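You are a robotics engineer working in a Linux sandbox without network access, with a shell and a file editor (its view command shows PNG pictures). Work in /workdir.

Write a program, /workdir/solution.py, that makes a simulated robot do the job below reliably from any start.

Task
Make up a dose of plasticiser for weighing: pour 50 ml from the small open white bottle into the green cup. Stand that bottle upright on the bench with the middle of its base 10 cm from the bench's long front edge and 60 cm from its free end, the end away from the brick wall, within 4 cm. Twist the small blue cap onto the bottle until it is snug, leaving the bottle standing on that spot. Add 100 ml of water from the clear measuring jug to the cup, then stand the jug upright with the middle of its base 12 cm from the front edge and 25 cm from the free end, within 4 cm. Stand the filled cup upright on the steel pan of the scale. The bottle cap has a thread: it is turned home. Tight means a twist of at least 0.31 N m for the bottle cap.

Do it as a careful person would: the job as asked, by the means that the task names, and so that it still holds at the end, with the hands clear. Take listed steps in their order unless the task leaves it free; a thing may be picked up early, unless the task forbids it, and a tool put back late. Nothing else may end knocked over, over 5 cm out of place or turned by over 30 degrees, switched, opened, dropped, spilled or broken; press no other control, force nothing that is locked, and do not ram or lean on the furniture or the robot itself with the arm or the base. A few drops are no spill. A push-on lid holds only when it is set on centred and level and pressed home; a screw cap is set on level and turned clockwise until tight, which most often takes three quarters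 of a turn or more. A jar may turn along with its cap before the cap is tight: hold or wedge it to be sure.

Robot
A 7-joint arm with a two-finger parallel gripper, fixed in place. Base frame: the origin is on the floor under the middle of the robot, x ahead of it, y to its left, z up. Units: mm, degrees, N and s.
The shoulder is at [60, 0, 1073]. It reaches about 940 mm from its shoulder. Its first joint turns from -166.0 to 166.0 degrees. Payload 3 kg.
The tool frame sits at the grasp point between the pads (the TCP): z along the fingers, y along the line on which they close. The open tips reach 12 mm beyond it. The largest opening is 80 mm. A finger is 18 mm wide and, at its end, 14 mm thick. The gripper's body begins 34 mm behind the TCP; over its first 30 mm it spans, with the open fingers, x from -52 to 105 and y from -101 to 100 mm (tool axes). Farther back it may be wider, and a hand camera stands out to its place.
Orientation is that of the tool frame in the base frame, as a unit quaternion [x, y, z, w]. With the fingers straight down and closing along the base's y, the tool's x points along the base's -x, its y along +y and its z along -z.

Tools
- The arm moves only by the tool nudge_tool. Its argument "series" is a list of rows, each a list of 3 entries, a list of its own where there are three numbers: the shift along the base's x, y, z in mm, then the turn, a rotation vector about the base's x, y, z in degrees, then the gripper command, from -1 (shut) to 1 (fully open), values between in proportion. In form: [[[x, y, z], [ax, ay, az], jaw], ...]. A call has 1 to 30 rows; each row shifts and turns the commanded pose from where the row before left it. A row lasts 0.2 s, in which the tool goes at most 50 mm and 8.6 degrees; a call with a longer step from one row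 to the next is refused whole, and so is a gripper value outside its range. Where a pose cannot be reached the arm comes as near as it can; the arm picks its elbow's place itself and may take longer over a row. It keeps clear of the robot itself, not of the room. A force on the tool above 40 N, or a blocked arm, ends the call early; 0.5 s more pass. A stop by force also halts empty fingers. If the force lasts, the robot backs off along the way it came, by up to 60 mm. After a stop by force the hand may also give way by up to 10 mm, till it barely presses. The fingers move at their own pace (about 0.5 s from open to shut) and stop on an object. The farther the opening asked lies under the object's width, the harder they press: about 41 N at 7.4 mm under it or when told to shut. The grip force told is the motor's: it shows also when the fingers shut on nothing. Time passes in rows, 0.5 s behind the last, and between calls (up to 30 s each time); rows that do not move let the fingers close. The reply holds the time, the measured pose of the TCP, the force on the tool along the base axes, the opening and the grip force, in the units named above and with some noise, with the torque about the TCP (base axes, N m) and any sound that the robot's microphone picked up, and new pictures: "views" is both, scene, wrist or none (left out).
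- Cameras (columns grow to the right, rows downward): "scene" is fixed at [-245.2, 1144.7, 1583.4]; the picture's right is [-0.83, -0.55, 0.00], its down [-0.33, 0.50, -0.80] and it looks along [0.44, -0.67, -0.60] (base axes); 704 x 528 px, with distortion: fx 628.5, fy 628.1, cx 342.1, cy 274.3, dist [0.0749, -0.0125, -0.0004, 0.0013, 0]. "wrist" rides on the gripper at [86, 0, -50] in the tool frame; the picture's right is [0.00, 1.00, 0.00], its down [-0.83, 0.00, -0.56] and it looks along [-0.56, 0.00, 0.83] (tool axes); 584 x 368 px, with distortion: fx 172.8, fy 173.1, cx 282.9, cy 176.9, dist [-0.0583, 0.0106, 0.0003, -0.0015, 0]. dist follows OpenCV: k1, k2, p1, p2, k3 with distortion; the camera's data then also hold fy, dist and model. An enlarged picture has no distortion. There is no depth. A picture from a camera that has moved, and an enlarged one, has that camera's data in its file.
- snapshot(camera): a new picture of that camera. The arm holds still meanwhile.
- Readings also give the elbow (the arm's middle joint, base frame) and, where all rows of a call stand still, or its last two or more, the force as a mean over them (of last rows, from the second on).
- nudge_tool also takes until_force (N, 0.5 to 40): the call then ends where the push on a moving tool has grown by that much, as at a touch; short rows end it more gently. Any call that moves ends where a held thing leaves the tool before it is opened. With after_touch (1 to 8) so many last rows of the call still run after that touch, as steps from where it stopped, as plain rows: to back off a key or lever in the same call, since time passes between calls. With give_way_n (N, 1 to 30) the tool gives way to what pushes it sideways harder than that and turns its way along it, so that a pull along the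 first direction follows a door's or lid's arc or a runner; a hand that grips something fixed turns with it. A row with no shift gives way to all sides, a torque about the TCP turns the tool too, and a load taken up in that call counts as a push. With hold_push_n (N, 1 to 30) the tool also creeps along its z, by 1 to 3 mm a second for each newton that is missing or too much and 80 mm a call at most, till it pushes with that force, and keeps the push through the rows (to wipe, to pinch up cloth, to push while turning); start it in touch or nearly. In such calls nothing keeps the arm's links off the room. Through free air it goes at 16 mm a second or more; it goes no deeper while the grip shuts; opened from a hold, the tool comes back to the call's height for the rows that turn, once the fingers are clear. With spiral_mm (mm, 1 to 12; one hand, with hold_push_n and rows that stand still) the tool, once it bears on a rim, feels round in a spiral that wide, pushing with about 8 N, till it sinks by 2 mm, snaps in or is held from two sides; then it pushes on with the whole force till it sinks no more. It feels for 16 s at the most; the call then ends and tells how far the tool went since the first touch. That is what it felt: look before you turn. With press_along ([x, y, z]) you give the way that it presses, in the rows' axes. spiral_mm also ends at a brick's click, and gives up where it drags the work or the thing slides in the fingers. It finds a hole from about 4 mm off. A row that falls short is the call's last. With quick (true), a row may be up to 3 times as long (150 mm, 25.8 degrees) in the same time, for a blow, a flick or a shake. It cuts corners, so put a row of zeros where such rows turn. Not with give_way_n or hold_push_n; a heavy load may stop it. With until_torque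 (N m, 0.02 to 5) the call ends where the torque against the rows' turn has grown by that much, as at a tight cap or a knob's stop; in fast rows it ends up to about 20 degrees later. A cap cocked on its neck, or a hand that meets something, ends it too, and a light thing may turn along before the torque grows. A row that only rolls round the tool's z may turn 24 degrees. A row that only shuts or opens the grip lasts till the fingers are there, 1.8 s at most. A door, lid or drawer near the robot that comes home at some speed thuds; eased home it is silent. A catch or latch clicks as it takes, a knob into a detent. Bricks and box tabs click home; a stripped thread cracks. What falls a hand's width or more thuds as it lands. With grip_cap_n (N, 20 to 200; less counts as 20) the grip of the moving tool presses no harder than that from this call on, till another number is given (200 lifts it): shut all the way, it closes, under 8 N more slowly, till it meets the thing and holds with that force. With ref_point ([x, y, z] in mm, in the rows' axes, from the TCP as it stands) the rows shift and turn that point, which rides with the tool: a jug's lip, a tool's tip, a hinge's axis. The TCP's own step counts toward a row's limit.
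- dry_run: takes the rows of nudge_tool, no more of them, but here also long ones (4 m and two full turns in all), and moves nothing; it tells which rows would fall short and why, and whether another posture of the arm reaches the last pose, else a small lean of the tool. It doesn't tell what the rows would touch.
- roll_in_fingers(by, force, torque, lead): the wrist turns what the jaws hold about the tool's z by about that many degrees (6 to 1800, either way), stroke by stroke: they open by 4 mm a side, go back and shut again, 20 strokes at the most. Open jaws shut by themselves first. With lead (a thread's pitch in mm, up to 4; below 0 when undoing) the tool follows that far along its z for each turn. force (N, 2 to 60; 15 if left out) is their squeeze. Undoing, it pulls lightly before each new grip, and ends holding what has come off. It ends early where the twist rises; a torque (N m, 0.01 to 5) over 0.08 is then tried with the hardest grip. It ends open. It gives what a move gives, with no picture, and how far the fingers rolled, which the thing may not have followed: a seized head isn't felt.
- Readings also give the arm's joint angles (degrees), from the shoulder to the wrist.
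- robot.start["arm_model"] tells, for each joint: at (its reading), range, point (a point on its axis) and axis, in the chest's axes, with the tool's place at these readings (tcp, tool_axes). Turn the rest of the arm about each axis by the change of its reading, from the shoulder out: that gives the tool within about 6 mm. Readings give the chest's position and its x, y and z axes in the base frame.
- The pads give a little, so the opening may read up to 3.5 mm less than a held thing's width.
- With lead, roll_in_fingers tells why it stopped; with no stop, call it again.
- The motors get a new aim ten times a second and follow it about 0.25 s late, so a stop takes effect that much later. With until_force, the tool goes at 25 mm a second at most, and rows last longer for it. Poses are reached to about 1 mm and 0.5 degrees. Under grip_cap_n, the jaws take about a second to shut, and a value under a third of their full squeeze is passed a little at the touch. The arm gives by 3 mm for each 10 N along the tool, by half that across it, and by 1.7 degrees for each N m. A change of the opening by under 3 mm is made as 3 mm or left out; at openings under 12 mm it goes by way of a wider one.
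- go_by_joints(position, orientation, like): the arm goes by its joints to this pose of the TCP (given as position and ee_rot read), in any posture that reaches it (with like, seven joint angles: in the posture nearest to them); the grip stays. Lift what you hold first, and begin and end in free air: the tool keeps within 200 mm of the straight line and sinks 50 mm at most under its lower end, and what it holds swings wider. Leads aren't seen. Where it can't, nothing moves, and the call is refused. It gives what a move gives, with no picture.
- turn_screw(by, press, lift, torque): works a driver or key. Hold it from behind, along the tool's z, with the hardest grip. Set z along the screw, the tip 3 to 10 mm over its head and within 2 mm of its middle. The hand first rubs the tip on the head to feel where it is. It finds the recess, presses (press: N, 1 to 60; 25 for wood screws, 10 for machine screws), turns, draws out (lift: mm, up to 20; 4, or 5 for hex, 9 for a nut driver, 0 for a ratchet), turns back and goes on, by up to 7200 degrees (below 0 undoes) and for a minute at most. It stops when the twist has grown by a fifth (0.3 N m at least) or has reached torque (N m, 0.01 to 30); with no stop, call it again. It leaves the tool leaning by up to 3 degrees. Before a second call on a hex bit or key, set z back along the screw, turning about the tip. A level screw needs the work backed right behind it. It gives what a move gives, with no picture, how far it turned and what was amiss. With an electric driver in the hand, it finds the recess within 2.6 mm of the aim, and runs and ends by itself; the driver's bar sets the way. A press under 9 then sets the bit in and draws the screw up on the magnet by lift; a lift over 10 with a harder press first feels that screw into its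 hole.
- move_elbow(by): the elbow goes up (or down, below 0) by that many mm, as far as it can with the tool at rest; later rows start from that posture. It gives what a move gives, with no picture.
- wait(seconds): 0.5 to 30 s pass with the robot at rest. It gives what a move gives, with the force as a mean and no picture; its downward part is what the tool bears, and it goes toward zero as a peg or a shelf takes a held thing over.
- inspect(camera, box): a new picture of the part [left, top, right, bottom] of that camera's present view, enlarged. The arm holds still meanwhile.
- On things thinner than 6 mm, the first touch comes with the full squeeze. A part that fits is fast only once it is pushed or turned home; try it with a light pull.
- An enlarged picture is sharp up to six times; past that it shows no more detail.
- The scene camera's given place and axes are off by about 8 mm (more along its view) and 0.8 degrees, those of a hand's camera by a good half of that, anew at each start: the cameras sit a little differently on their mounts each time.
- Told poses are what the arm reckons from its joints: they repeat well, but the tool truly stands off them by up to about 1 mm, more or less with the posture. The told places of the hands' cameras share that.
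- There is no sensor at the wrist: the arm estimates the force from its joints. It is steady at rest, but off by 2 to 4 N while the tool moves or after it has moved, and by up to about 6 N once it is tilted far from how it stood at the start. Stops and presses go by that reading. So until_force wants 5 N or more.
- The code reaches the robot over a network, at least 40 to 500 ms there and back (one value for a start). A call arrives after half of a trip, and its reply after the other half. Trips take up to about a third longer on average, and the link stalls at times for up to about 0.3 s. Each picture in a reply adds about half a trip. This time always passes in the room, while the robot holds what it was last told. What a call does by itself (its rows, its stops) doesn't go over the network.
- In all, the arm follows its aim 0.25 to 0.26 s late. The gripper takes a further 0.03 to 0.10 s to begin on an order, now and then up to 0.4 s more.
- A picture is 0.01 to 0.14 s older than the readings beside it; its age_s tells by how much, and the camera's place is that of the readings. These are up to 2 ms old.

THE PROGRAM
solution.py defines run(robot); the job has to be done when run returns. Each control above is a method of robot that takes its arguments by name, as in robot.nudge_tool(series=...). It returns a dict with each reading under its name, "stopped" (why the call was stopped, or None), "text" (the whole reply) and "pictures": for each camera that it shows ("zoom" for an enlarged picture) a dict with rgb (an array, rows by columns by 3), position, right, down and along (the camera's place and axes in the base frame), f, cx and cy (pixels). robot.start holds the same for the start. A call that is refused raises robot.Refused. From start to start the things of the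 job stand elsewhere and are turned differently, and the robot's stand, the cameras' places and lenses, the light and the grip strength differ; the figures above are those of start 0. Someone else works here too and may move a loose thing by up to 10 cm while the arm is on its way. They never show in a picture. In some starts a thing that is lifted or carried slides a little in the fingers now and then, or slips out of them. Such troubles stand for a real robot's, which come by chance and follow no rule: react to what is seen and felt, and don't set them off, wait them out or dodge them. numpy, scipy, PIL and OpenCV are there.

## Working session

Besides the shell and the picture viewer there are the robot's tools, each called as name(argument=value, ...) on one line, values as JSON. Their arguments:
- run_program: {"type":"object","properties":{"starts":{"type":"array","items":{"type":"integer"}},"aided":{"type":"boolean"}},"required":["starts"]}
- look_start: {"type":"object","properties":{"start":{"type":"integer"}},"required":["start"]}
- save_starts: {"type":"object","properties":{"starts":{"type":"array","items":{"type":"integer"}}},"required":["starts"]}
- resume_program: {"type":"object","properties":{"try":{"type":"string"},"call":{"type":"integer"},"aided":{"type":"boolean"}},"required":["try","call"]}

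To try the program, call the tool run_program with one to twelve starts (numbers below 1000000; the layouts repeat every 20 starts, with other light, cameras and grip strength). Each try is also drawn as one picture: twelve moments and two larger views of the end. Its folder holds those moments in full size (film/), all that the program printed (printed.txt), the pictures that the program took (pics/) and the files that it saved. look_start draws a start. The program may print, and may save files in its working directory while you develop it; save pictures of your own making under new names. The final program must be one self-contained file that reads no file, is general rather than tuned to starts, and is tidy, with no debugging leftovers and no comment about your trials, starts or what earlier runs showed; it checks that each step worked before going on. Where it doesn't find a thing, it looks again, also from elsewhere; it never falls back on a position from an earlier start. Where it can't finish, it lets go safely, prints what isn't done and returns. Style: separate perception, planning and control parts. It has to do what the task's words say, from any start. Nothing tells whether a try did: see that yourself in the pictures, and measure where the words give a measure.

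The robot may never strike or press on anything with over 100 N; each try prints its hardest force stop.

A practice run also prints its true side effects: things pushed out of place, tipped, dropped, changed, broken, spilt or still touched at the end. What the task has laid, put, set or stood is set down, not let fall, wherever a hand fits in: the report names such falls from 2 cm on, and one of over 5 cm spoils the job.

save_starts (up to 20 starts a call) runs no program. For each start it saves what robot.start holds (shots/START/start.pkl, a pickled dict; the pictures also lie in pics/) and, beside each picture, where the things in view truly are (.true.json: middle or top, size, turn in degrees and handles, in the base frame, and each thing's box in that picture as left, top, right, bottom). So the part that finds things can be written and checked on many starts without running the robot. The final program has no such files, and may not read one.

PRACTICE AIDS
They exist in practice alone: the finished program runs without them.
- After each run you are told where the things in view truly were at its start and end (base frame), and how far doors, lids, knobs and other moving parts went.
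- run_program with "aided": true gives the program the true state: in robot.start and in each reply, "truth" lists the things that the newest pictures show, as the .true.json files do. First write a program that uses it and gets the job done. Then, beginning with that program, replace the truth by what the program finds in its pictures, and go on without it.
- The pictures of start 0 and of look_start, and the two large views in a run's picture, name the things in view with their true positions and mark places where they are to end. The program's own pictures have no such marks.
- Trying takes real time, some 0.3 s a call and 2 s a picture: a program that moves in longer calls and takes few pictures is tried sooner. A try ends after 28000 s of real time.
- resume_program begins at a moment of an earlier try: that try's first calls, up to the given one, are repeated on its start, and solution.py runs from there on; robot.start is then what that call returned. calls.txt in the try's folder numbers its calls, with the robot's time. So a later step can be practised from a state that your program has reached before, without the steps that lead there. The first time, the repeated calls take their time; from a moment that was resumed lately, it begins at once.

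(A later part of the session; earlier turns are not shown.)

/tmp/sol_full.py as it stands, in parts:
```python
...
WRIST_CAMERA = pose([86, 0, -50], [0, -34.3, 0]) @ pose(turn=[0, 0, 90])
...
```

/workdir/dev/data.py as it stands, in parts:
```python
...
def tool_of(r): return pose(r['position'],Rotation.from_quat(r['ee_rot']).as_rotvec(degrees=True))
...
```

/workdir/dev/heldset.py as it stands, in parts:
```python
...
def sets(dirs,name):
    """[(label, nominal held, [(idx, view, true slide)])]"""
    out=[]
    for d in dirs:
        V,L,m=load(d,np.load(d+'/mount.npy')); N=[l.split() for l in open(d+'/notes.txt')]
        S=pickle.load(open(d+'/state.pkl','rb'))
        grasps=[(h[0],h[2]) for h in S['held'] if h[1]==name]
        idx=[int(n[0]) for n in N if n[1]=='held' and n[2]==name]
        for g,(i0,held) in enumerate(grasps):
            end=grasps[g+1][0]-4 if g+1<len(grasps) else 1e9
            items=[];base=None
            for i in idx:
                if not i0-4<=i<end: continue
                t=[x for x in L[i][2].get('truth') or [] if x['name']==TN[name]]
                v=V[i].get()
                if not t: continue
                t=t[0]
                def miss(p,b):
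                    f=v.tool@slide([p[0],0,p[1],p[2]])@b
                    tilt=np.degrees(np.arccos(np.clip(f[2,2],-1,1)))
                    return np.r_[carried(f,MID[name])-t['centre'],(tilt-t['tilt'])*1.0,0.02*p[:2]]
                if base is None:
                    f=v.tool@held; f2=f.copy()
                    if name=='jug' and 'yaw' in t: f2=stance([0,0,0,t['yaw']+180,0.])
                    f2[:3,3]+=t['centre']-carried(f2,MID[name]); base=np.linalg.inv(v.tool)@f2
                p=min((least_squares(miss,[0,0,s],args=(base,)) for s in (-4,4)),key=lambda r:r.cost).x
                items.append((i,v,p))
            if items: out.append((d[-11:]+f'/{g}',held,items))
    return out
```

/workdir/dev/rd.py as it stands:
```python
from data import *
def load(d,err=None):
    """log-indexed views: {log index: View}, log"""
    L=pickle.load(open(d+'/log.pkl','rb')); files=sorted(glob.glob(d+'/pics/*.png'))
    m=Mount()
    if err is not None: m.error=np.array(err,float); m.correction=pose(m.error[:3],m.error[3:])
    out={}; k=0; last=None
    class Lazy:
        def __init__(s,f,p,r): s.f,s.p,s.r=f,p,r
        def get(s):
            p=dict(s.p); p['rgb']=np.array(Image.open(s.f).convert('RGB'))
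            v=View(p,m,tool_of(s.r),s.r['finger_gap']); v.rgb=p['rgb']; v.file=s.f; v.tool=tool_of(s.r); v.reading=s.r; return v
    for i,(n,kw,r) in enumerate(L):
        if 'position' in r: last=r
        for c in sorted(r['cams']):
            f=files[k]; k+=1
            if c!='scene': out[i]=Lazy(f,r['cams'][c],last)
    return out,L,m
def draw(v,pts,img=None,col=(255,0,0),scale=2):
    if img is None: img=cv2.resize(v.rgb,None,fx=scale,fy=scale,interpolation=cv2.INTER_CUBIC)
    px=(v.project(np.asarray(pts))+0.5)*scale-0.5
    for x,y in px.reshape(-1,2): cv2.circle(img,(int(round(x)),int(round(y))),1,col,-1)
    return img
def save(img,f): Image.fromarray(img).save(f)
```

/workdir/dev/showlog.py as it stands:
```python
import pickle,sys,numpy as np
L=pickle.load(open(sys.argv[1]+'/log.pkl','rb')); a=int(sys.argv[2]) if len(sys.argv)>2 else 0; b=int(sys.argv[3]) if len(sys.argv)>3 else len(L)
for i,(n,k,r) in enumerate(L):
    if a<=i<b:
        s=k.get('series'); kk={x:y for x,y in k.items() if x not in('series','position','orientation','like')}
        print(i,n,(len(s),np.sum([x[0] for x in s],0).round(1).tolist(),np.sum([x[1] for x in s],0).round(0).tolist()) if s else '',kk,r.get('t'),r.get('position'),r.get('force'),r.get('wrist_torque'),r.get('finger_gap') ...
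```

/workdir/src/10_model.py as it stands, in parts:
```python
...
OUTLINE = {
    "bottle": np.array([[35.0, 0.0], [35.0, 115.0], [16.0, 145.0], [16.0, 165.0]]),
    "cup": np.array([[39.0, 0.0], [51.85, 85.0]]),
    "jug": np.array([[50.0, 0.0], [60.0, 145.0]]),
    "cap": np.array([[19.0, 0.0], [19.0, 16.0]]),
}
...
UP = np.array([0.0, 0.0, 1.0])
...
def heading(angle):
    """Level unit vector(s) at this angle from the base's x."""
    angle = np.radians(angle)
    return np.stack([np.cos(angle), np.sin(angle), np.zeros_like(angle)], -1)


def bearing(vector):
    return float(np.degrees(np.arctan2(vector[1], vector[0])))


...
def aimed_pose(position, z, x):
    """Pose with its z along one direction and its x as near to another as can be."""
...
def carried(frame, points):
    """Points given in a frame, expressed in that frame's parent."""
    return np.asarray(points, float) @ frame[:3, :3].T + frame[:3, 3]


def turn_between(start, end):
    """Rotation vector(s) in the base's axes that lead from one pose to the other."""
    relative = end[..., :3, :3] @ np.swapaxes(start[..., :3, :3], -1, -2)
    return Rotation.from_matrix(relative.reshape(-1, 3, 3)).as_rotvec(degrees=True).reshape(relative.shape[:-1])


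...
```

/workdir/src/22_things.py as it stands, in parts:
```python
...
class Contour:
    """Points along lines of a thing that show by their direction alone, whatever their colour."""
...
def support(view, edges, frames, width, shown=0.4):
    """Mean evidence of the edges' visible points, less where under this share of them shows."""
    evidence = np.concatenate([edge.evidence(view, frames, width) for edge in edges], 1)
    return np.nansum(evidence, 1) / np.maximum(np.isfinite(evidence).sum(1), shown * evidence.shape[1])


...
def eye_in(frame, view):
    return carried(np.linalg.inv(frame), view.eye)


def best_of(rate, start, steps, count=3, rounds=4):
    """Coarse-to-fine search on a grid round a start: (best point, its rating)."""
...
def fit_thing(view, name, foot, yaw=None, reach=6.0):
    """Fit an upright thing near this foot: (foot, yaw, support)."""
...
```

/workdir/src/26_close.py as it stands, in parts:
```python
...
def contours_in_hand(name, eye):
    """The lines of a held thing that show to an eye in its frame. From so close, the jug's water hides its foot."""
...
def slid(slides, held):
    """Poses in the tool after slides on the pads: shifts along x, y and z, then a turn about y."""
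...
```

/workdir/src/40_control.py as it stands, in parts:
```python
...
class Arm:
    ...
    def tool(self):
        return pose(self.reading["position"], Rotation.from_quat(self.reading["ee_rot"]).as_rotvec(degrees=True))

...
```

```bash
cd /workdir; cat > /tmp/capx.py <<'E'
import sys; sys.path.insert(0,'/workdir/dev')
from rd import *
for d in sorted(glob.glob('/workdir/runs/0[23]*')):
    try: L=pickle.load(open(d+'/log.pkl','rb')); S=pickle.load(open(d+'/state.pkl','rb'))
    except Exception: continue
    for j,n,h in S['held'] or []:
        if n!='cap': continue
        out=[]
        for i in range(j-14,j+9):
            if 'position' in L[i][2]: last=L[i][2]
            t=[x for x in L[i][2].get('truth') or [] if x['name']=='bottle cap']
            if t and L[i][0]=='inspect':
                out.append('%d:%s/%s'%(i,carried(np.linalg.inv(tool_of(last)),np.array(t[0]['centre'],float)).round(1),t[0].get('tilt')))
        print(d[-11:],' '.join(out))
E
python3 /tmp/capx.py;  python3 dev/showlog.py runs/030_start30 165 178 | cut -c1-190; python3 dev/showlog.py runs/030_start30 262 275 | cut -c1-190
```

```text
027_start21 262:[-0.3 -0.4 95.5]/0 264:[-1.5 -0.9 41. ]/0 272:[-0.6  0.5  5.6]/0 277:[ 0.3 -0.2  5.7]/0 279:[-0.5  0.2  5.3]/0 280:[-0.5  0.2  5.3]/0
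030_start30 166:[-1.   0.  95.7]/0 168:[-0.5  0.7 40. ]/0 176:[4.7 0.2 5.4]/0 181:[3.8 0.5 5. ]/0 183:[ 4.4 -0.4  5.6]/0 184:[ 4.4 -0.4  5.6]/0
030_start30 263:[-0.2  0.8 96.4]/0 265:[ 0.2  0.6 41.3]/0 273:[-0.7 -0.2  5.9]/0 278:[0.1 0.2 5. ]/0 280:[ 0.1 -0.1  5.4]/0 281:[ 0.1 -0.1  5.4]/0
030_start42 109:[-0.1 -0.9 95.6]/0 111:[-0.8 -0.  40.1]/0 119:[-0.2  0.2  5.9]/0 124:[-0.5  0.3  5.2]/0 126:[-0.6 -0.3  5.2]/1 127:[-0.6 -0.3  5.2]/0
030_start43 107:[ 0.5  0.1 95. ]/0 109:[ 0.7 -0.8 40.4]/0 117:[1.3 0.2 5.4]/0 122:[1.9 0.1 5.5]/0 124:[1.5 0.6 5. ]/0 125:[ 1.8 -0.3  5. ]/0
030_start44 96:[-2.   0.9 96.1]/0 98:[-0.9  0.1 41. ]/0 106:[0.4 0.2 5.6]/0 111:[-0.   0.5  5.6]/0 113:[0.3 0.3 5.6]/0 114:[0.3 0.3 5.6]/0
030_start48 601:[ 0.   3.4 94.9]/0 603:[-0.1  1.8 40.3]/0 611:[ 4.5 -0.2  5.4]/0 616:[5.2 0.9 5.9]/0 618:[ 5.  -0.8  5.9]/0 619:[ 5.  -0.8  5.9]/0
165 nudge_tool (1, [-0.1, -0.1, -0.3], [-0.0, 0.0, -0.0]) {} 335.0 [699.4, 313.0, 953.7] [-0.6, 1.0, -0.6] [-0.09, -0.09, 0.04] 58.0 
166 inspect  {'camera': 'wrist', 'box': [236, 126, 333, 204]} None None None None None 
167 nudge_tool (5, [1.0, 0.1, -55.0], [0.0, 0.0, 0.0]) {} 337.1 [699.5, 312.4, 898.0] [1.2, 0.1, -1.1] [0.12, 0.14, 0.05] 58.0 
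168 inspect  {'camera': 'wrist', 'box': [229, 157, 344, 252]} None None None None None 
169 nudge_tool (1, [0.5, -0.2, 0.0], [0.0, 0.0, 0.0]) {} 338.4 [700.4, 312.0, 898.2] [1.2, 0.7, -0.6] [0.0, 0.17, 0.18] 58.0 
170 nudge_tool (9, [0.0, 0.0, -35.0], [0.0, 0.0, 0.0]) {'until_force': 9.0} 341.1 [700.7, 313.0, 863.2] [0.9, 1.3, 1.0] [-0.01, 0.05, 0.18] 58.0 
171 nudge_tool (2, [0.0, 0.0, 0.0], [0.0, 0.0, 0.0]) {} 342.9 [700.7, 313.0, 863.2] [1.1, 1.4, 1.1] [0.0, 0.07, 0.19] 37.0 
172 nudge_tool (2, [0.0, 0.0, 0.0], [0.0, 0.0, 0.0]) {} 344.2 [700.6, 312.9, 863.1] [1.1, 1.3, 0.8] [0.04, 0.08, 0.2] 58.0 
173 nudge_tool (15, [0.0, 0.0, 25.0], [0.0, 0.0, 90.0]) {} 348.1 [700.8, 312.3, 888.3] [-0.1, 1.9, -0.4] [-0.12, 0.1, 0.13] 58.0 
174 nudge_tool (7, [0.0, 0.0, -25.0], [0.0, 0.0, 0.0]) {} 350.2 [700.4, 312.5, 863.2] [-0.8, 0.5, -0.9] [-0.01, -0.01, 0.04] 58.0 
175 nudge_tool (2, [0.0, 0.0, 0.0], [0.0, 0.0, 0.0]) {} 351.5 [700.4, 312.5, 863.4] [-0.8, 0.5, -1.0] [-0.01, -0.02, 0.04] 36.5 
176 inspect  {'camera': 'wrist', 'box': [222, 202, 349, 298]} None None None None None 
177 nudge_tool (5, [0.0, 0.0, 12.0], [0.0, 0.0, 0.0]) {} 353.8 [700.8, 312.8, 875.0] [0.2, 0.4, -1.0] [0.01, 0.19, -0.01] 36.5 
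262 nudge_tool (1, [0.1, -0.1, 0.5], [0.0, -0.0, -0.0]) {} 488.9 [706.8, 313.5, 954.4] [0.6, -0.5, -0.9] [0.21, 0.11, 0.12] 58.2 
263 inspect  {'camera': 'wrist', 'box': [237, 126, 334, 203]} None None None None None 
264 nudge_tool (5, [-0.3, 0.3, -55.0], [0.0, 0.0, 0.0]) {} 491.1 [707.1, 313.4, 899.3] [0.0, 0.7, 1.1] [0.03, -0.01, 0.14] 58.2 
265 inspect  {'camera': 'wrist', 'box': [228, 154, 343, 250]} None None None None None 
266 nudge_tool (1, [0.6, -0.2, 0.0], [0.0, 0.0, 0.0]) {} 492.5 [707.1, 313.4, 899.4] [-0.1, 0.7, 0.9] [0.03, -0.02, 0.14] 58.2 
267 nudge_tool (9, [0.0, 0.0, -35.0], [0.0, 0.0, 0.0]) {'until_force': 9.0} 495.2 [707.5, 313.8, 864.2] [2.0, 0.8, 0.2] [0.06, 0.22, 0.08] 58.2 
268 nudge_tool (2, [0.0, 0.0, 0.0], [0.0, 0.0, 0.0]) {} 496.5 [707.3, 313.9, 863.9] [1.8, 0.5, 0.3] [0.09, 0.22, 0.09] 36.5 
269 nudge_tool (2, [0.0, 0.0, 0.0], [0.0, 0.0, 0.0]) {} 497.8 [707.2, 313.9, 863.8] [1.8, 0.5, 0.3] [0.09, 0.22, 0.1] 58.5 
270 nudge_tool (15, [0.0, 0.0, 25.0], [0.0, 0.0, 90.0]) {} 501.6 [707.4, 313.7, 888.9] [-0.4, -0.9, -1.1] [0.28, -0.04, 0.03] 58.5 
271 nudge_tool (7, [0.0, 0.0, -25.0], [0.0, 0.0, 0.0]) {} 503.8 [707.6, 313.4, 864.1] [0.2, 1.9, -0.3] [-0.04, -0.02, 0.1] 58.5 
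272 nudge_tool (2, [0.0, 0.0, 0.0], [0.0, 0.0, 0.0]) {} 505.1 [707.6, 313.4, 863.9] [0.2, 1.9, -0.2] [-0.04, -0.01, 0.11] 37.0 
273 inspect  {'camera': 'wrist', 'box': [222, 202, 349, 297]} None None None None None 
274 nudge_tool (5, [0.0, 0.0, 12.0], [0.0, 0.0, 0.0]) {} 507.3 [707.6, 313.5, 876.4] [-0.3, 1.0, -0.2] [0.08, -0.07, -0.01] 37.0 
```

```bash
cd /workdir; sed -n '/^61[0-9] /,/^66[0-9] /p' runs/030_start48/notes.txt | head -12; cat > /tmp/capy.py <<'E'
import sys; sys.path.insert(0,'/workdir/dev')
from rd import *
ims=[]
for d in sorted(glob.glob('/workdir/runs/0[123]*')):
    try: V,L,m=load(d,np.load(d+'/mount.npy')); S=pickle.load(open(d+'/state.pkl','rb'))
    except Exception: continue
    N=[l for l in open(d+'/notes.txt') if ' held cap' in l]
    for l in N:
        i=int(l.split()[0]); held=[h for j,n,h in S['held'] if n=='cap' and j<=i+3][-1]; v=V[i].get()
        t=[x for x in L[i][2].get('truth') or [] if x['name']=='bottle cap']
        tr=carried(np.linalg.inv(v.tool),np.array(t[0]['centre'],float)).round(1) if t else None
        c=contours_in_hand('cap',eye_in(v.tool@held,v))
        s,_=best_of(lambda tried: support(v,c,v.tool@slid(tried,held),4.0,0.3),np.zeros(4),[1.0,0.6,0,0],8,1)
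        s,r=best_of(lambda tried: support(v,c,v.tool@slid(tried,held),1.2,0.3),s,[0.4,0.3,0,0],3,2)
        f=v.tool@held
        foot,_,r2=fit_thing(v,'cap',f[:3,3]); o=carried(np.linalg.inv(v.tool),foot)
        print(d[-11:],i,'truth',tr,'contour',s[:2].round(1),round(r,2),'colour',o[:2].round(1),round(r2,2))
        if d[-11:-8]=='030' and len(ims)<9:
            g=v.tool@slid(s,held)[0]; im=draw(v,carried(g,c[0].points),v.rgb.copy(),scale=1); cv2.putText(im,f'{d[-7:]} {i}',(4,14),0,0.5,(255,255,0),1); ims.append(cv2.resize(im,(560,420)))
while len(ims)%3: ims.append(0*ims[0])
save(np.vstack([np.hstack(ims[k:k+3]) for k in range(0,len(ims),3)]),'/tmp/o.png')
E
python3 /tmp/capy.py
```

```text
611 held cap [2.7 0.6 2.4 1. ] 0.81 0.73
612 close cap True 37.2 29.2
616 mouth [396.27 408.11] [-0.1  -0.48] 0.7
618 mouth [395.89 406.77] [-0.48 -1.82] 0.62
619 held cap [-1.4  0.   0.  -0.6] 0.54 0.33
663 seated 1019.5 [-2.2  0. ]
017_start26 74 truth [ 0.6 -0.1  5.4] contour [-0.2  0.9] 0.92 colour [-2.1 -1.8] 0.37
017_start26 82 truth [0.  0.1 5.6] contour [-0.2  1.8] 0.87 colour [-0.3  7.5] 0.37
/017_start5 77 truth [-1.1 -0.3  5.3] contour [0.2 1. ] 0.72 colour [1.6 0. ] 0.53
/017_start5 85 truth [-0.8 -0.4  5.5] contour [-1.  0.] 0.46 colour [1.  1.5] 0.56
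019_start21 141 truth [0.  0.4 5.3] contour [0.4 0.9] 0.63 colour [2.2 1.7] 0.52
019_start21 149 truth [0.  0.3 5.1] contour [ 0.8 -0.4] 0.54 colour [ 2.8 -1.9] 0.6
019_start26 205 truth [-0.4 -0.2  4.9] contour [-1.   0.3] 0.84 colour [-0.9 -3.4] 0.43
019_start26 213 truth [-0.7  0.5  5.5] contour [0.4 1.9] 0.64 colour [ 0.8 -2. ] 0.42
027_start21 272 truth [-0.6  0.5  5.6] contour [-0.4  0.9] 0.6 colour [1.8 1.5] 0.5
027_start21 280 truth [-0.5  0.2  5.3] contour [ 0.4 -0.4] 0.56 colour [ 3.4 -0.2] 0.59
030_start30 176 truth [4.7 0.2 5.4] contour [2.4 1.3] 0.87 colour [3.4 4. ] 0.4
030_start30 184 truth [ 4.4 -0.4  5.6] contour [2.2 1.5] 0.63 colour [2.6 5.1] 0.45
030_start30 246 truth [4.3 0.1 4.8] contour [2.  1.2] 0.66 colour [2.2 5.8] 0.42
030_start30 248 truth [ 4.5 -0.   5. ] contour [2.2 1.3] 0.64 colour [1.4 4.7] 0.43
030_start30 273 truth [-0.7 -0.2  5.9] contour [-1.4  1.8] 0.79 colour [-1.5  6. ] 0.38
030_start30 281 truth [ 0.1 -0.1  5.4] contour [-2.2  1.3] 0.48 colour [-2.5  4.9] 0.47
030_start42 119 truth [-0.2  0.2  5.9] contour [-0.6  1.8] 0.77 colour [-1.2  4.9] 0.46
030_start42 127 truth [-0.6 -0.3  5.2] contour [-0.   0.8] 0.6 colour [-0.7  3.1] 0.53
030_start43 117 truth [1.3 0.2 5.4] contour [0.4 1.4] 0.79 colour [2.1 3. ] 0.53
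030_start43 125 truth [ 1.8 -0.3  5. ] contour [ 0.8 -0.9] 0.6 colour [ 1.5 -4.2] 0.51
030_start44 106 truth [0.4 0.2 5.6] contour [-1.   1.3] 0.61 colour [ 1.1 -0.1] 0.59
030_start44 114 truth [0.3 0.3 5.6] contour [-1.8  0.2] 0.5 colour [ 0.5 -1.5] 0.63
030_start48 611 truth [ 4.5 -0.2  5.4] contour [5.6 1.2] 0.66 colour [4.7 2.8] 0.8
030_start48 619 truth [ 5.  -0.8  5.9] contour [5.  2.2] 0.59 colour [5.3 3.3] 0.92
```

View /tmp/o.png

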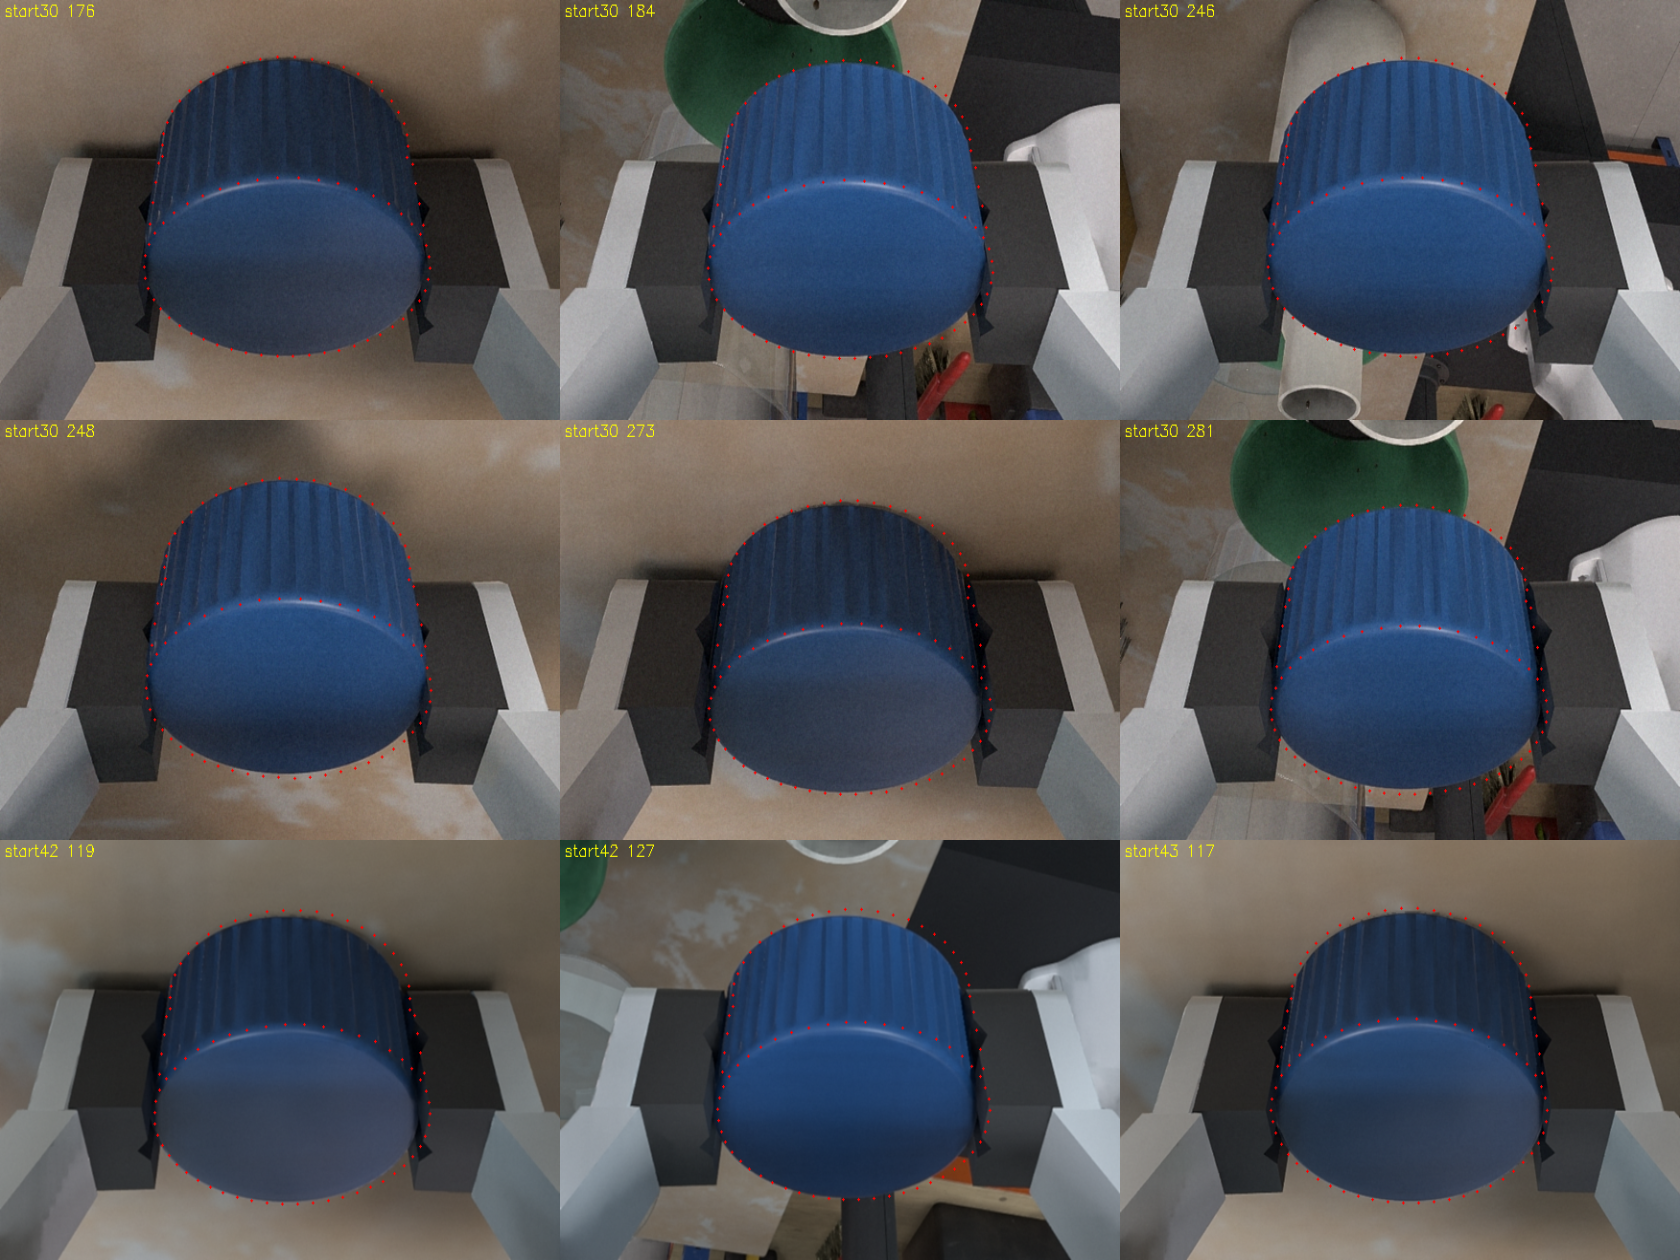

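```bash
cd /workdir; python3 - <<'E'
import json,glob
for t in json.load(open('/workdir/shots/0/pics/000_scene.true.json'))['things']:
    if 'cap' in t['name']: print(t)
E
cat > /tmp/capz.py <<'E'
import sys; sys.path.insert(0,'/workdir/dev')
from rd import *
from scipy.optimize import minimize
for d in sorted(glob.glob('/workdir/runs/0[23]*')):
    try: V,L,m=load(d,np.load(d+'/mount.npy')); S=pickle.load(open(d+'/state.pkl','rb'))
    except Exception: continue
    N=[l for l in open(d+'/notes.txt') if ' held cap' in l]
    for l in N:
        i=int(l.split()[0]); held=[h for j,n,h in S['held'] if n=='cap' and j<=i+3][-1]; v=V[i].get()
        t=[x for x in L[i][2].get('truth') or [] if x['name']=='bottle cap']
        tr=carried(np.linalg.inv(v.tool),np.array(t[0]['centre'],float)).round(1) if t else None
        def cost(p,sc):
            OUTLINE['cap']=np.array([[p[2],0.],[p[3],p[4]]])
            s=np.array([p[0],p[1],0,0]); f=v.tool@slid(s,held)[0]; e=eye_in(f,v)
            a=np.linspace(0,360,61); b=bearing(e)
            bot=p[2]*heading(b+np.linspace(-70,70,30)); top=p[3]*heading(b+np.linspace(75,285,45))+p[4]*UP; near=p[5]*heading(b+np.linspace(-60,60,24))+p[4]*UP
            return -support(v,[Contour([bot,top,near])],f[None],sc,0.3)[0]
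        best=None
        for x0 in (-2,0,2.5,5):
            p=np.array([x0,1,18.5,18.5,16,18.])
            for sc in (4,2,1.2): r=minimize(cost,p,args=(sc,),method='Powell',options=dict(xtol=0.02,ftol=1e-3),bounds=[(x0-3,x0+3),(-2,3),(17,20),(17,20),(15.99,16.01),(16,20)]); p=r.x
            if best is None or r.fun<best.fun: best=r
        print(d[-11:],i,'truth',tr,best.x.round(2),round(-best.fun,2))
E
python3 /tmp/capz.py
```

```text
027_start21 272 truth [-0.6  0.5  5.6] [ 0.49  0.86 17.92 17.51 16.   18.32] 0.91
027_start21 280 truth [-0.5  0.2  5.3] [ 1.83 -0.12 17.78 17.91 16.   18.37] 0.85
030_start30 176 truth [4.7 0.2 5.4] [ 2.71  1.11 18.43 18.99 16.   18.75] 0.9
030_start30 184 truth [ 4.4 -0.4  5.6] [ 2.48  0.8  18.37 18.43 16.   17.56] 0.85
030_start30 246 truth [4.3 0.1 4.8] [ 2.54  0.4  18.07 18.56 16.   18.56] 0.84
030_start30 248 truth [ 4.5 -0.   5. ] [ 2.48  0.83 18.47 17.95 16.   17.65] 0.84
030_start30 273 truth [-0.7 -0.2  5.9] [-1.23  1.29 18.46 18.51 16.   18.57] 0.92
030_start30 281 truth [ 0.1 -0.1  5.4] [-1.75  0.75 18.2  17.9  16.   17.46] 0.87
030_start42 119 truth [-0.2  0.2  5.9] [-0.7   0.96 18.28 18.24 16.   18.59] 0.94
030_start42 127 truth [-0.6 -0.3  5.2] [-0.17 -0.41 18.09 18.07 16.   18.74] 0.92
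030_start43 117 truth [1.3 0.2 5.4] [ 0.42  1.43 18.34 18.48 16.   18.68] 0.94
030_start43 125 truth [ 1.8 -0.3  5. ] [ 0.94 -0.09 18.34 17.94 16.   17.47] 0.89
030_start44 106 truth [0.4 0.2 5.6] [-0.21  1.02 18.12 17.69 16.   18.47] 0.92
030_start44 114 truth [0.3 0.3 5.6] [-1.    0.27 18.2  17.96 16.   17.48] 0.89
030_start48 611 truth [ 4.5 -0.2  5.4] [ 5.6   0.33 18.32 17.7  16.   18.57] 0.9
030_start48 619 truth [ 5.  -0.8  5.9] [ 4.47  1.13 18.16 17.63 16.   18.64] 0.88
```

```bash
cd /workdir; python3 - <<'E'
import sys; sys.path.insert(0,'/workdir/dev')
from rd import *
for d in ['030_start42','030_start30','030_start48']:
    d='/workdir/runs/'+d
    L=pickle.load(open(d+'/log.pkl','rb'))
    def told(p): return aimed_pose(p["position"], p["along"], np.array(p["right"], float))
    it=np.linalg.inv(tool_of(L[0][2]))@told(L[0][2]['cams']['wrist']); print(it[:3,3].round(2))
    E=[]
    for n,kw,r in L:
        if 'position' in r: last=r
        for c,p in r['cams'].items():
            if c=='wrist':
                e=np.linalg.inv(tool_of(last))@told(p)@np.linalg.inv(it); E.append(np.r_[e[:3,3],Rotation.from_matrix(e[:3,:3]).as_rotvec(degrees=True)])
    E=np.array(E); print(E.std(0).round(2),np.abs(E).max(0).round(2))
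    E=[]
    for n,kw,r in L:
        if 'position' in r: last=r
        for c,p in r['cams'].items():
            if c=='zoom':
                e=np.linalg.inv(tool_of(last))@told(p)@np.linalg.inv(it); E.append(np.r_[e[:3,3],Rotation.from_matrix(e[:3,:3]).as_rotvec(degrees=True)])
    E=np.array(E); print('zoom',E.std(0).round(2),np.abs(E).max(0).round(2))
print(L[70][2].keys(), L[70][2]['cams'])
E
```

```text
[ 86.6   0.7 -49.6]
[0.45 0.47 0.35 0.09 0.09 0.07] [1.77 1.26 1.11 0.19 0.45 0.22]
zoom [0.49 0.56 0.34 0.13 0.1  0.08] [1.78 1.38 1.19 0.41 0.5  0.21]
[ 86.8  -0.2 -50.1]
[0.46 0.49 0.33 0.13 0.08 0.11] [1.52 1.6  1.01 0.45 0.19 0.32]
zoom [0.46 0.48 0.3  0.18 0.12 0.13] [1.36 1.46 0.8  0.92 0.38 0.63]
[ 86.2   -1.14 -49.9 ]
[0.47 0.46 0.4  0.07 0.06 0.06] [1.15 1.9  1.34 0.39 0.33 0.23]
zoom [0.52 0.55 0.42 0.11 0.08 0.08] [1.15 2.08 1.2  0.78 0.39 0.44]
dict_keys(['stopped', 'text', 'taken', 'truth', 'cams']) {'wrist': {'position': array([ 329.7,  621.9, 1180.2]), 'right': array([0.26, 0.97, 0.01]), 'down': array([ 0.97, -0.26, -0.  ]), 'along': array([-0.  ,  0.01, -1.  ]), 'f': 172.8, 'cx': 282.9, 'cy': 176.9, 'fy': 173.1, 'dist': array([-0.06,  0.01,  0.  , -0.  ,  0.  ]), 'model': 'radial', 'age_s': 0.043}}
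```

```bash
cd /workdir; python3 - <<'E'
import sys; sys.path.insert(0,'/workdir/dev')
from rd import *
def told(p): return aimed_pose(p["position"], p["along"], np.array(p["right"], float))
for d in sorted(glob.glob('/workdir/runs/0[23]*')):
    try: L=pickle.load(open(d+'/log.pkl','rb'))
    except Exception: continue
    E=[];T=[]
    for n,kw,r in L:
        if 'position' in r: last=r
        for c,p in r['cams'].items():
            if c=='wrist':
                e=np.linalg.inv(tool_of(last))@told(p)@np.linalg.inv(WRIST_CAMERA); E.append(np.r_[(e@WRIST_CAMERA)[:3,3],Rotation.from_matrix(e[:3,:3]).as_rotvec(degrees=True)]); T.append(told(p)[:3,3]-(tool_of(last)@WRIST_CAMERA)[:3,3])
    E=np.array(E); print(d[-11:],len(E),E.mean(0).round(2),'base-frame diff',np.mean(T,0).round(2),np.std(T,0).round(2),np.load(d+'/mount.npy').round(1))
L=pickle.load(open('/workdir/runs/030_start42/log.pkl','rb'))
for i,(n,kw,r) in enumerate(L[:130]):
    if 'position' in r: last=r
    for c,p in r['cams'].items():
        if c=='wrist' or (c=='zoom' and i>100): print(i,c,(told(p)[:3,3]-(tool_of(last)@WRIST_CAMERA)[:3,3]).round(1),end=' | ')
E
```

```text
/023_start6 8 [ 85.3    0.1  -49.47   0.04   0.07   0.05] base-frame diff [ 0.57 -0.62 -0.79] [0.27 0.52 0.19] [0. 0. 0. 0. 0. 0.]
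/024_start6 10 [ 85.88  -0.43 -49.4   -0.01   0.12   0.06] base-frame diff [ 0.39 -0.82 -0.62] [0.41 0.19 0.4 ] [ -4.    0.7 -12.6   0.1  -0.1   0.1]
/025_start7 12 [ 85.93   0.06 -49.95  -0.03   0.11   0.  ] base-frame diff [ 0.04  0.71 -0.08] [0.4  0.33 0.21] [  1.6  -0.5 -11.6  -0.   -0.3   0.1]
026_start10 39 [ 85.69   0.19 -50.04   0.03   0.07  -0.  ] base-frame diff [-0.07 -0.55 -0.01] [0.27 0.28 0.29] [ 0.1  1.9  9.2 -0.1 -0.3 -0.2]
/026_start4 60 [ 86.88  -0.3  -49.62   0.1    0.09  -0.02] base-frame diff [-0.96  0.51 -0.39] [0.28 0.32 0.32] [ 2.5  3.4 -0.2  0.   0.2 -0. ]
027_start21 44 [ 85.97   0.47 -49.77   0.01   0.07   0.05] base-frame diff [ 0.13  0.73 -0.2 ] [0.23 0.22 0.27] [ 2.8  5.2  6.2 -0.6  0.4  0.3]
/028_start2 12 [ 85.98  -0.06 -49.91  -0.     0.05  -0.04] base-frame diff [ 0.07 -0.58 -0.14] [0.18 0.55 0.2 ] [-0.2 -0.6  0.7 -0.5  0.1  0.1]
/028_start9 8 [ 85.77  -0.17 -50.1   -0.09   0.13   0.04] base-frame diff [ 0.82 -0.29 -0.05] [0.3  0.08 0.29] [ 1.8 -1.3  6.2  0.3  0.2  0.3]
/029_start2 63 [ 85.75  -0.47 -50.18   0.03   0.09  -0.03] base-frame diff [ 0.35 -0.74 -0.11] [0.28 0.25 0.28] [-0.3 -0.6  0.8 -0.5  0.1  0.1]
029_start30 48 [ 85.97  -0.46 -50.02  -0.1    0.15  -0.02] base-frame diff [-0.31 -0.49 -0.02] [0.25 0.25 0.24] [-0.8 -1.4  4.  -0.1 -0.5 -0. ]
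030_start30 43 [ 86.09  -0.11 -49.93  -0.03   0.07  -0.02] base-frame diff [-0.53 -0.48 -0.13] [0.3  0.36 0.3 ] [-0.6 -1.   4.2 -0.1 -0.5 -0.1]
030_start42 32 [ 85.94   0.35 -49.73  -0.03   0.07   0.03] base-frame diff [-0.33  0.6  -0.25] [0.25 0.27 0.2 ] [-1.6 -1.  -5.2  0.1  0.  -0.2]
030_start43 32 [ 86.15   0.   -49.86   0.01   0.07  -0.03] base-frame diff [-0.07  0.58 -0.07] [0.31 0.26 0.29] [ 2.6  1.7 -2.9 -0.1  0.2  0.1]
030_start44 34 [ 85.85  -0.35 -49.75  -0.07   0.05   0.1 ] base-frame diff [ 0.44  0.8  -0.28] [0.34 0.33 0.28] [-2.1  3.6 -5.8  0.1  0.2 -0.1]
030_start48 118 [ 85.84  -0.59 -50.02  -0.04   0.1   -0.02] base-frame diff [-0.14 -0.87 -0.26] [0.32 0.25 0.25] [-6.5  0.7 -8.9 -0.3  0.2 -0.3]
0 wrist [-0.6  0.7 -0.4] | 2 wrist [ 0.2  0.3 -0.2] | 5 wrist [ 0.2  0.3 -0.3] | 8 wrist [-0.4  1.3 -0.1] | 12 wrist [-0.3  0.3 -0.3] | 16 wrist [-0.2  0.6 -0.5] | 24 wrist [-0.4  0.4 -0.4] | 29 wrist [-0.2  0.8 -0.4] | 41 wrist [-0.3  0.5 -0.3] | 45 wrist [-0.1  0.8  0.1] | 52 wrist [-0.4  1.1 -0.1] | 59 wrist [-0.4  0.9 -0.1] | 66 wrist [-0.4  0.9 -0.2] | 73 wrist [-0.6  0.8  0.1] | 80 wrist [-0.2  1.  -0.3] | 87 wrist [-0.8  0.3 -0.7] | 90 wrist [-0.   0.5 -0.3] | 92 wrist [-0.1  0.7 -0.7] | 104 zoom [-0.4  0.8 -0.2] | 105 wrist [-0.6  0.9 -0.2] | 109 zoom [-0.9  0.7 -0.3] | 111 zoom [-0.5  0.8 -0.2] | 119 zoom [-0.5  0.6 -0.4] | 124 zoom [-0.5  0.5 -0.2] | 126 zoom [ 0.1  0.5 -0.2] | 127 zoom [ 0.1  0.5 -0.2] | 
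```

```bash
cd /workdir; python3 - <<'E'
import sys; sys.path.insert(0,'/workdir/dev')
from rd import *
def told(p): return aimed_pose(p["position"], p["along"], np.array(p["right"], float))
for d in ['030_start30','030_start48','030_start43']:
    L=pickle.load(open('/workdir/runs/'+d+'/log.pkl','rb'))
    for i,(n,kw,r) in enumerate(L):
        if 'position' in r: last=r; ln=n
        for c,p in r['cams'].items():
            if c=='scene': continue
            a=turn_between(tool_of(last)@WRIST_CAMERA,told(p))
            if np.linalg.norm(a)>0.33: print(d,i,c,ln,a.round(2),(told(p)[:3,3]-(tool_of(last)@WRIST_CAMERA)[:3,3]).round(1),last['ee_rot'])
print(p['right'].tolist())
E
```

```text
030_start30 160 wrist go_by_joints [ 0.19 -0.18 -0.23] [-0.4 -0.9  0.1] [0.941, -0.164, 0.29, 0.053]
030_start30 184 zoom nudge_tool [ 0.13 -0.11  0.62] [-0.2  0.5 -0.2] [0.998, 0.068, 0.002, -0.001]
030_start30 378 wrist nudge_tool [ 0.26 -0.21 -0.13] [-0.6 -1.3  0.7] [0.945, -0.326, 0.009, -0.031]
030_start30 379 zoom nudge_tool [ 0.24 -0.21 -0.13] [-0.6 -1.3  0.7] [0.945, -0.326, 0.009, -0.031]
030_start30 386 zoom nudge_tool [ 0.84 -0.23 -0.07] [-0.6 -1.5  0. ] [0.944, -0.327, 0.011, -0.029]
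030_start30 399 wrist nudge_tool [ 0.32 -0.14 -0.02] [-0.5 -0.8  0. ] [0.944, -0.328, 0.011, -0.029]
030_start30 400 zoom nudge_tool [ 0.7  -0.18 -0.  ] [-0.6 -1.1 -0.6] [0.944, -0.328, 0.011, -0.029]
030_start30 407 zoom nudge_tool [ 0.48 -0.08  0.07] [-0.4 -0.9 -0.1] [0.944, -0.33, 0.012, -0.032]
030_start48 254 zoom nudge_tool [ 0.07 -0.26  0.52] [-1.2 -1.1 -1.5] [0.129, 0.947, 0.039, -0.29]
030_start48 573 zoom nudge_tool [-0.35  0.16 -0.11] [-0.1  0.1  0.1] [0.122, 0.948, 0.04, -0.29]
030_start48 756 wrist nudge_tool [ 0.24  0.39 -0.03] [ 0.9 -1.3 -0.2] [-0.353, 0.935, 0.029, -0.011]
030_start48 765 zoom nudge_tool [ 0.69  0.47 -0.03] [ 0.2 -1.9 -1.1] [-0.355, 0.934, 0.017, -0.038]
030_start48 772 zoom nudge_tool [ 0.21  0.37 -0.02] [ 1.1 -1.   0.5] [-0.355, 0.934, 0.018, -0.037]
030_start43 227 wrist nudge_tool [ 0.04 -0.24 -0.26] [ 0.2 -0.1 -0.2] [0.994, -0.101, 0.003, -0.033]
030_start43 228 zoom nudge_tool [ 0.12 -0.34 -0.51] [-0.1 -0.6 -0.1] [0.994, -0.101, 0.003, -0.033]
030_start43 235 zoom nudge_tool [ 0.35  0.13 -0.04] [ 0.3  0.  -0.6] [0.994, -0.105, 0.006, -0.031]
030_start43 241 wrist nudge_tool [ 0.39 -0.15  0.06] [ 0.1 -0.  -0.2] [0.994, -0.103, 0.004, -0.029]
030_start43 242 zoom nudge_tool [ 0.81 -0.1   0.04] [-0.3 -0.8 -0.2] [0.994, -0.103, 0.004, -0.029]
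030_start43 249 zoom nudge_tool [ 0.56 -0.01  0.1 ] [ 0.2  0.4 -0.4] [0.994, -0.104, 0.004, -0.031]
[-0.344, 0.939, -0.0023]
```

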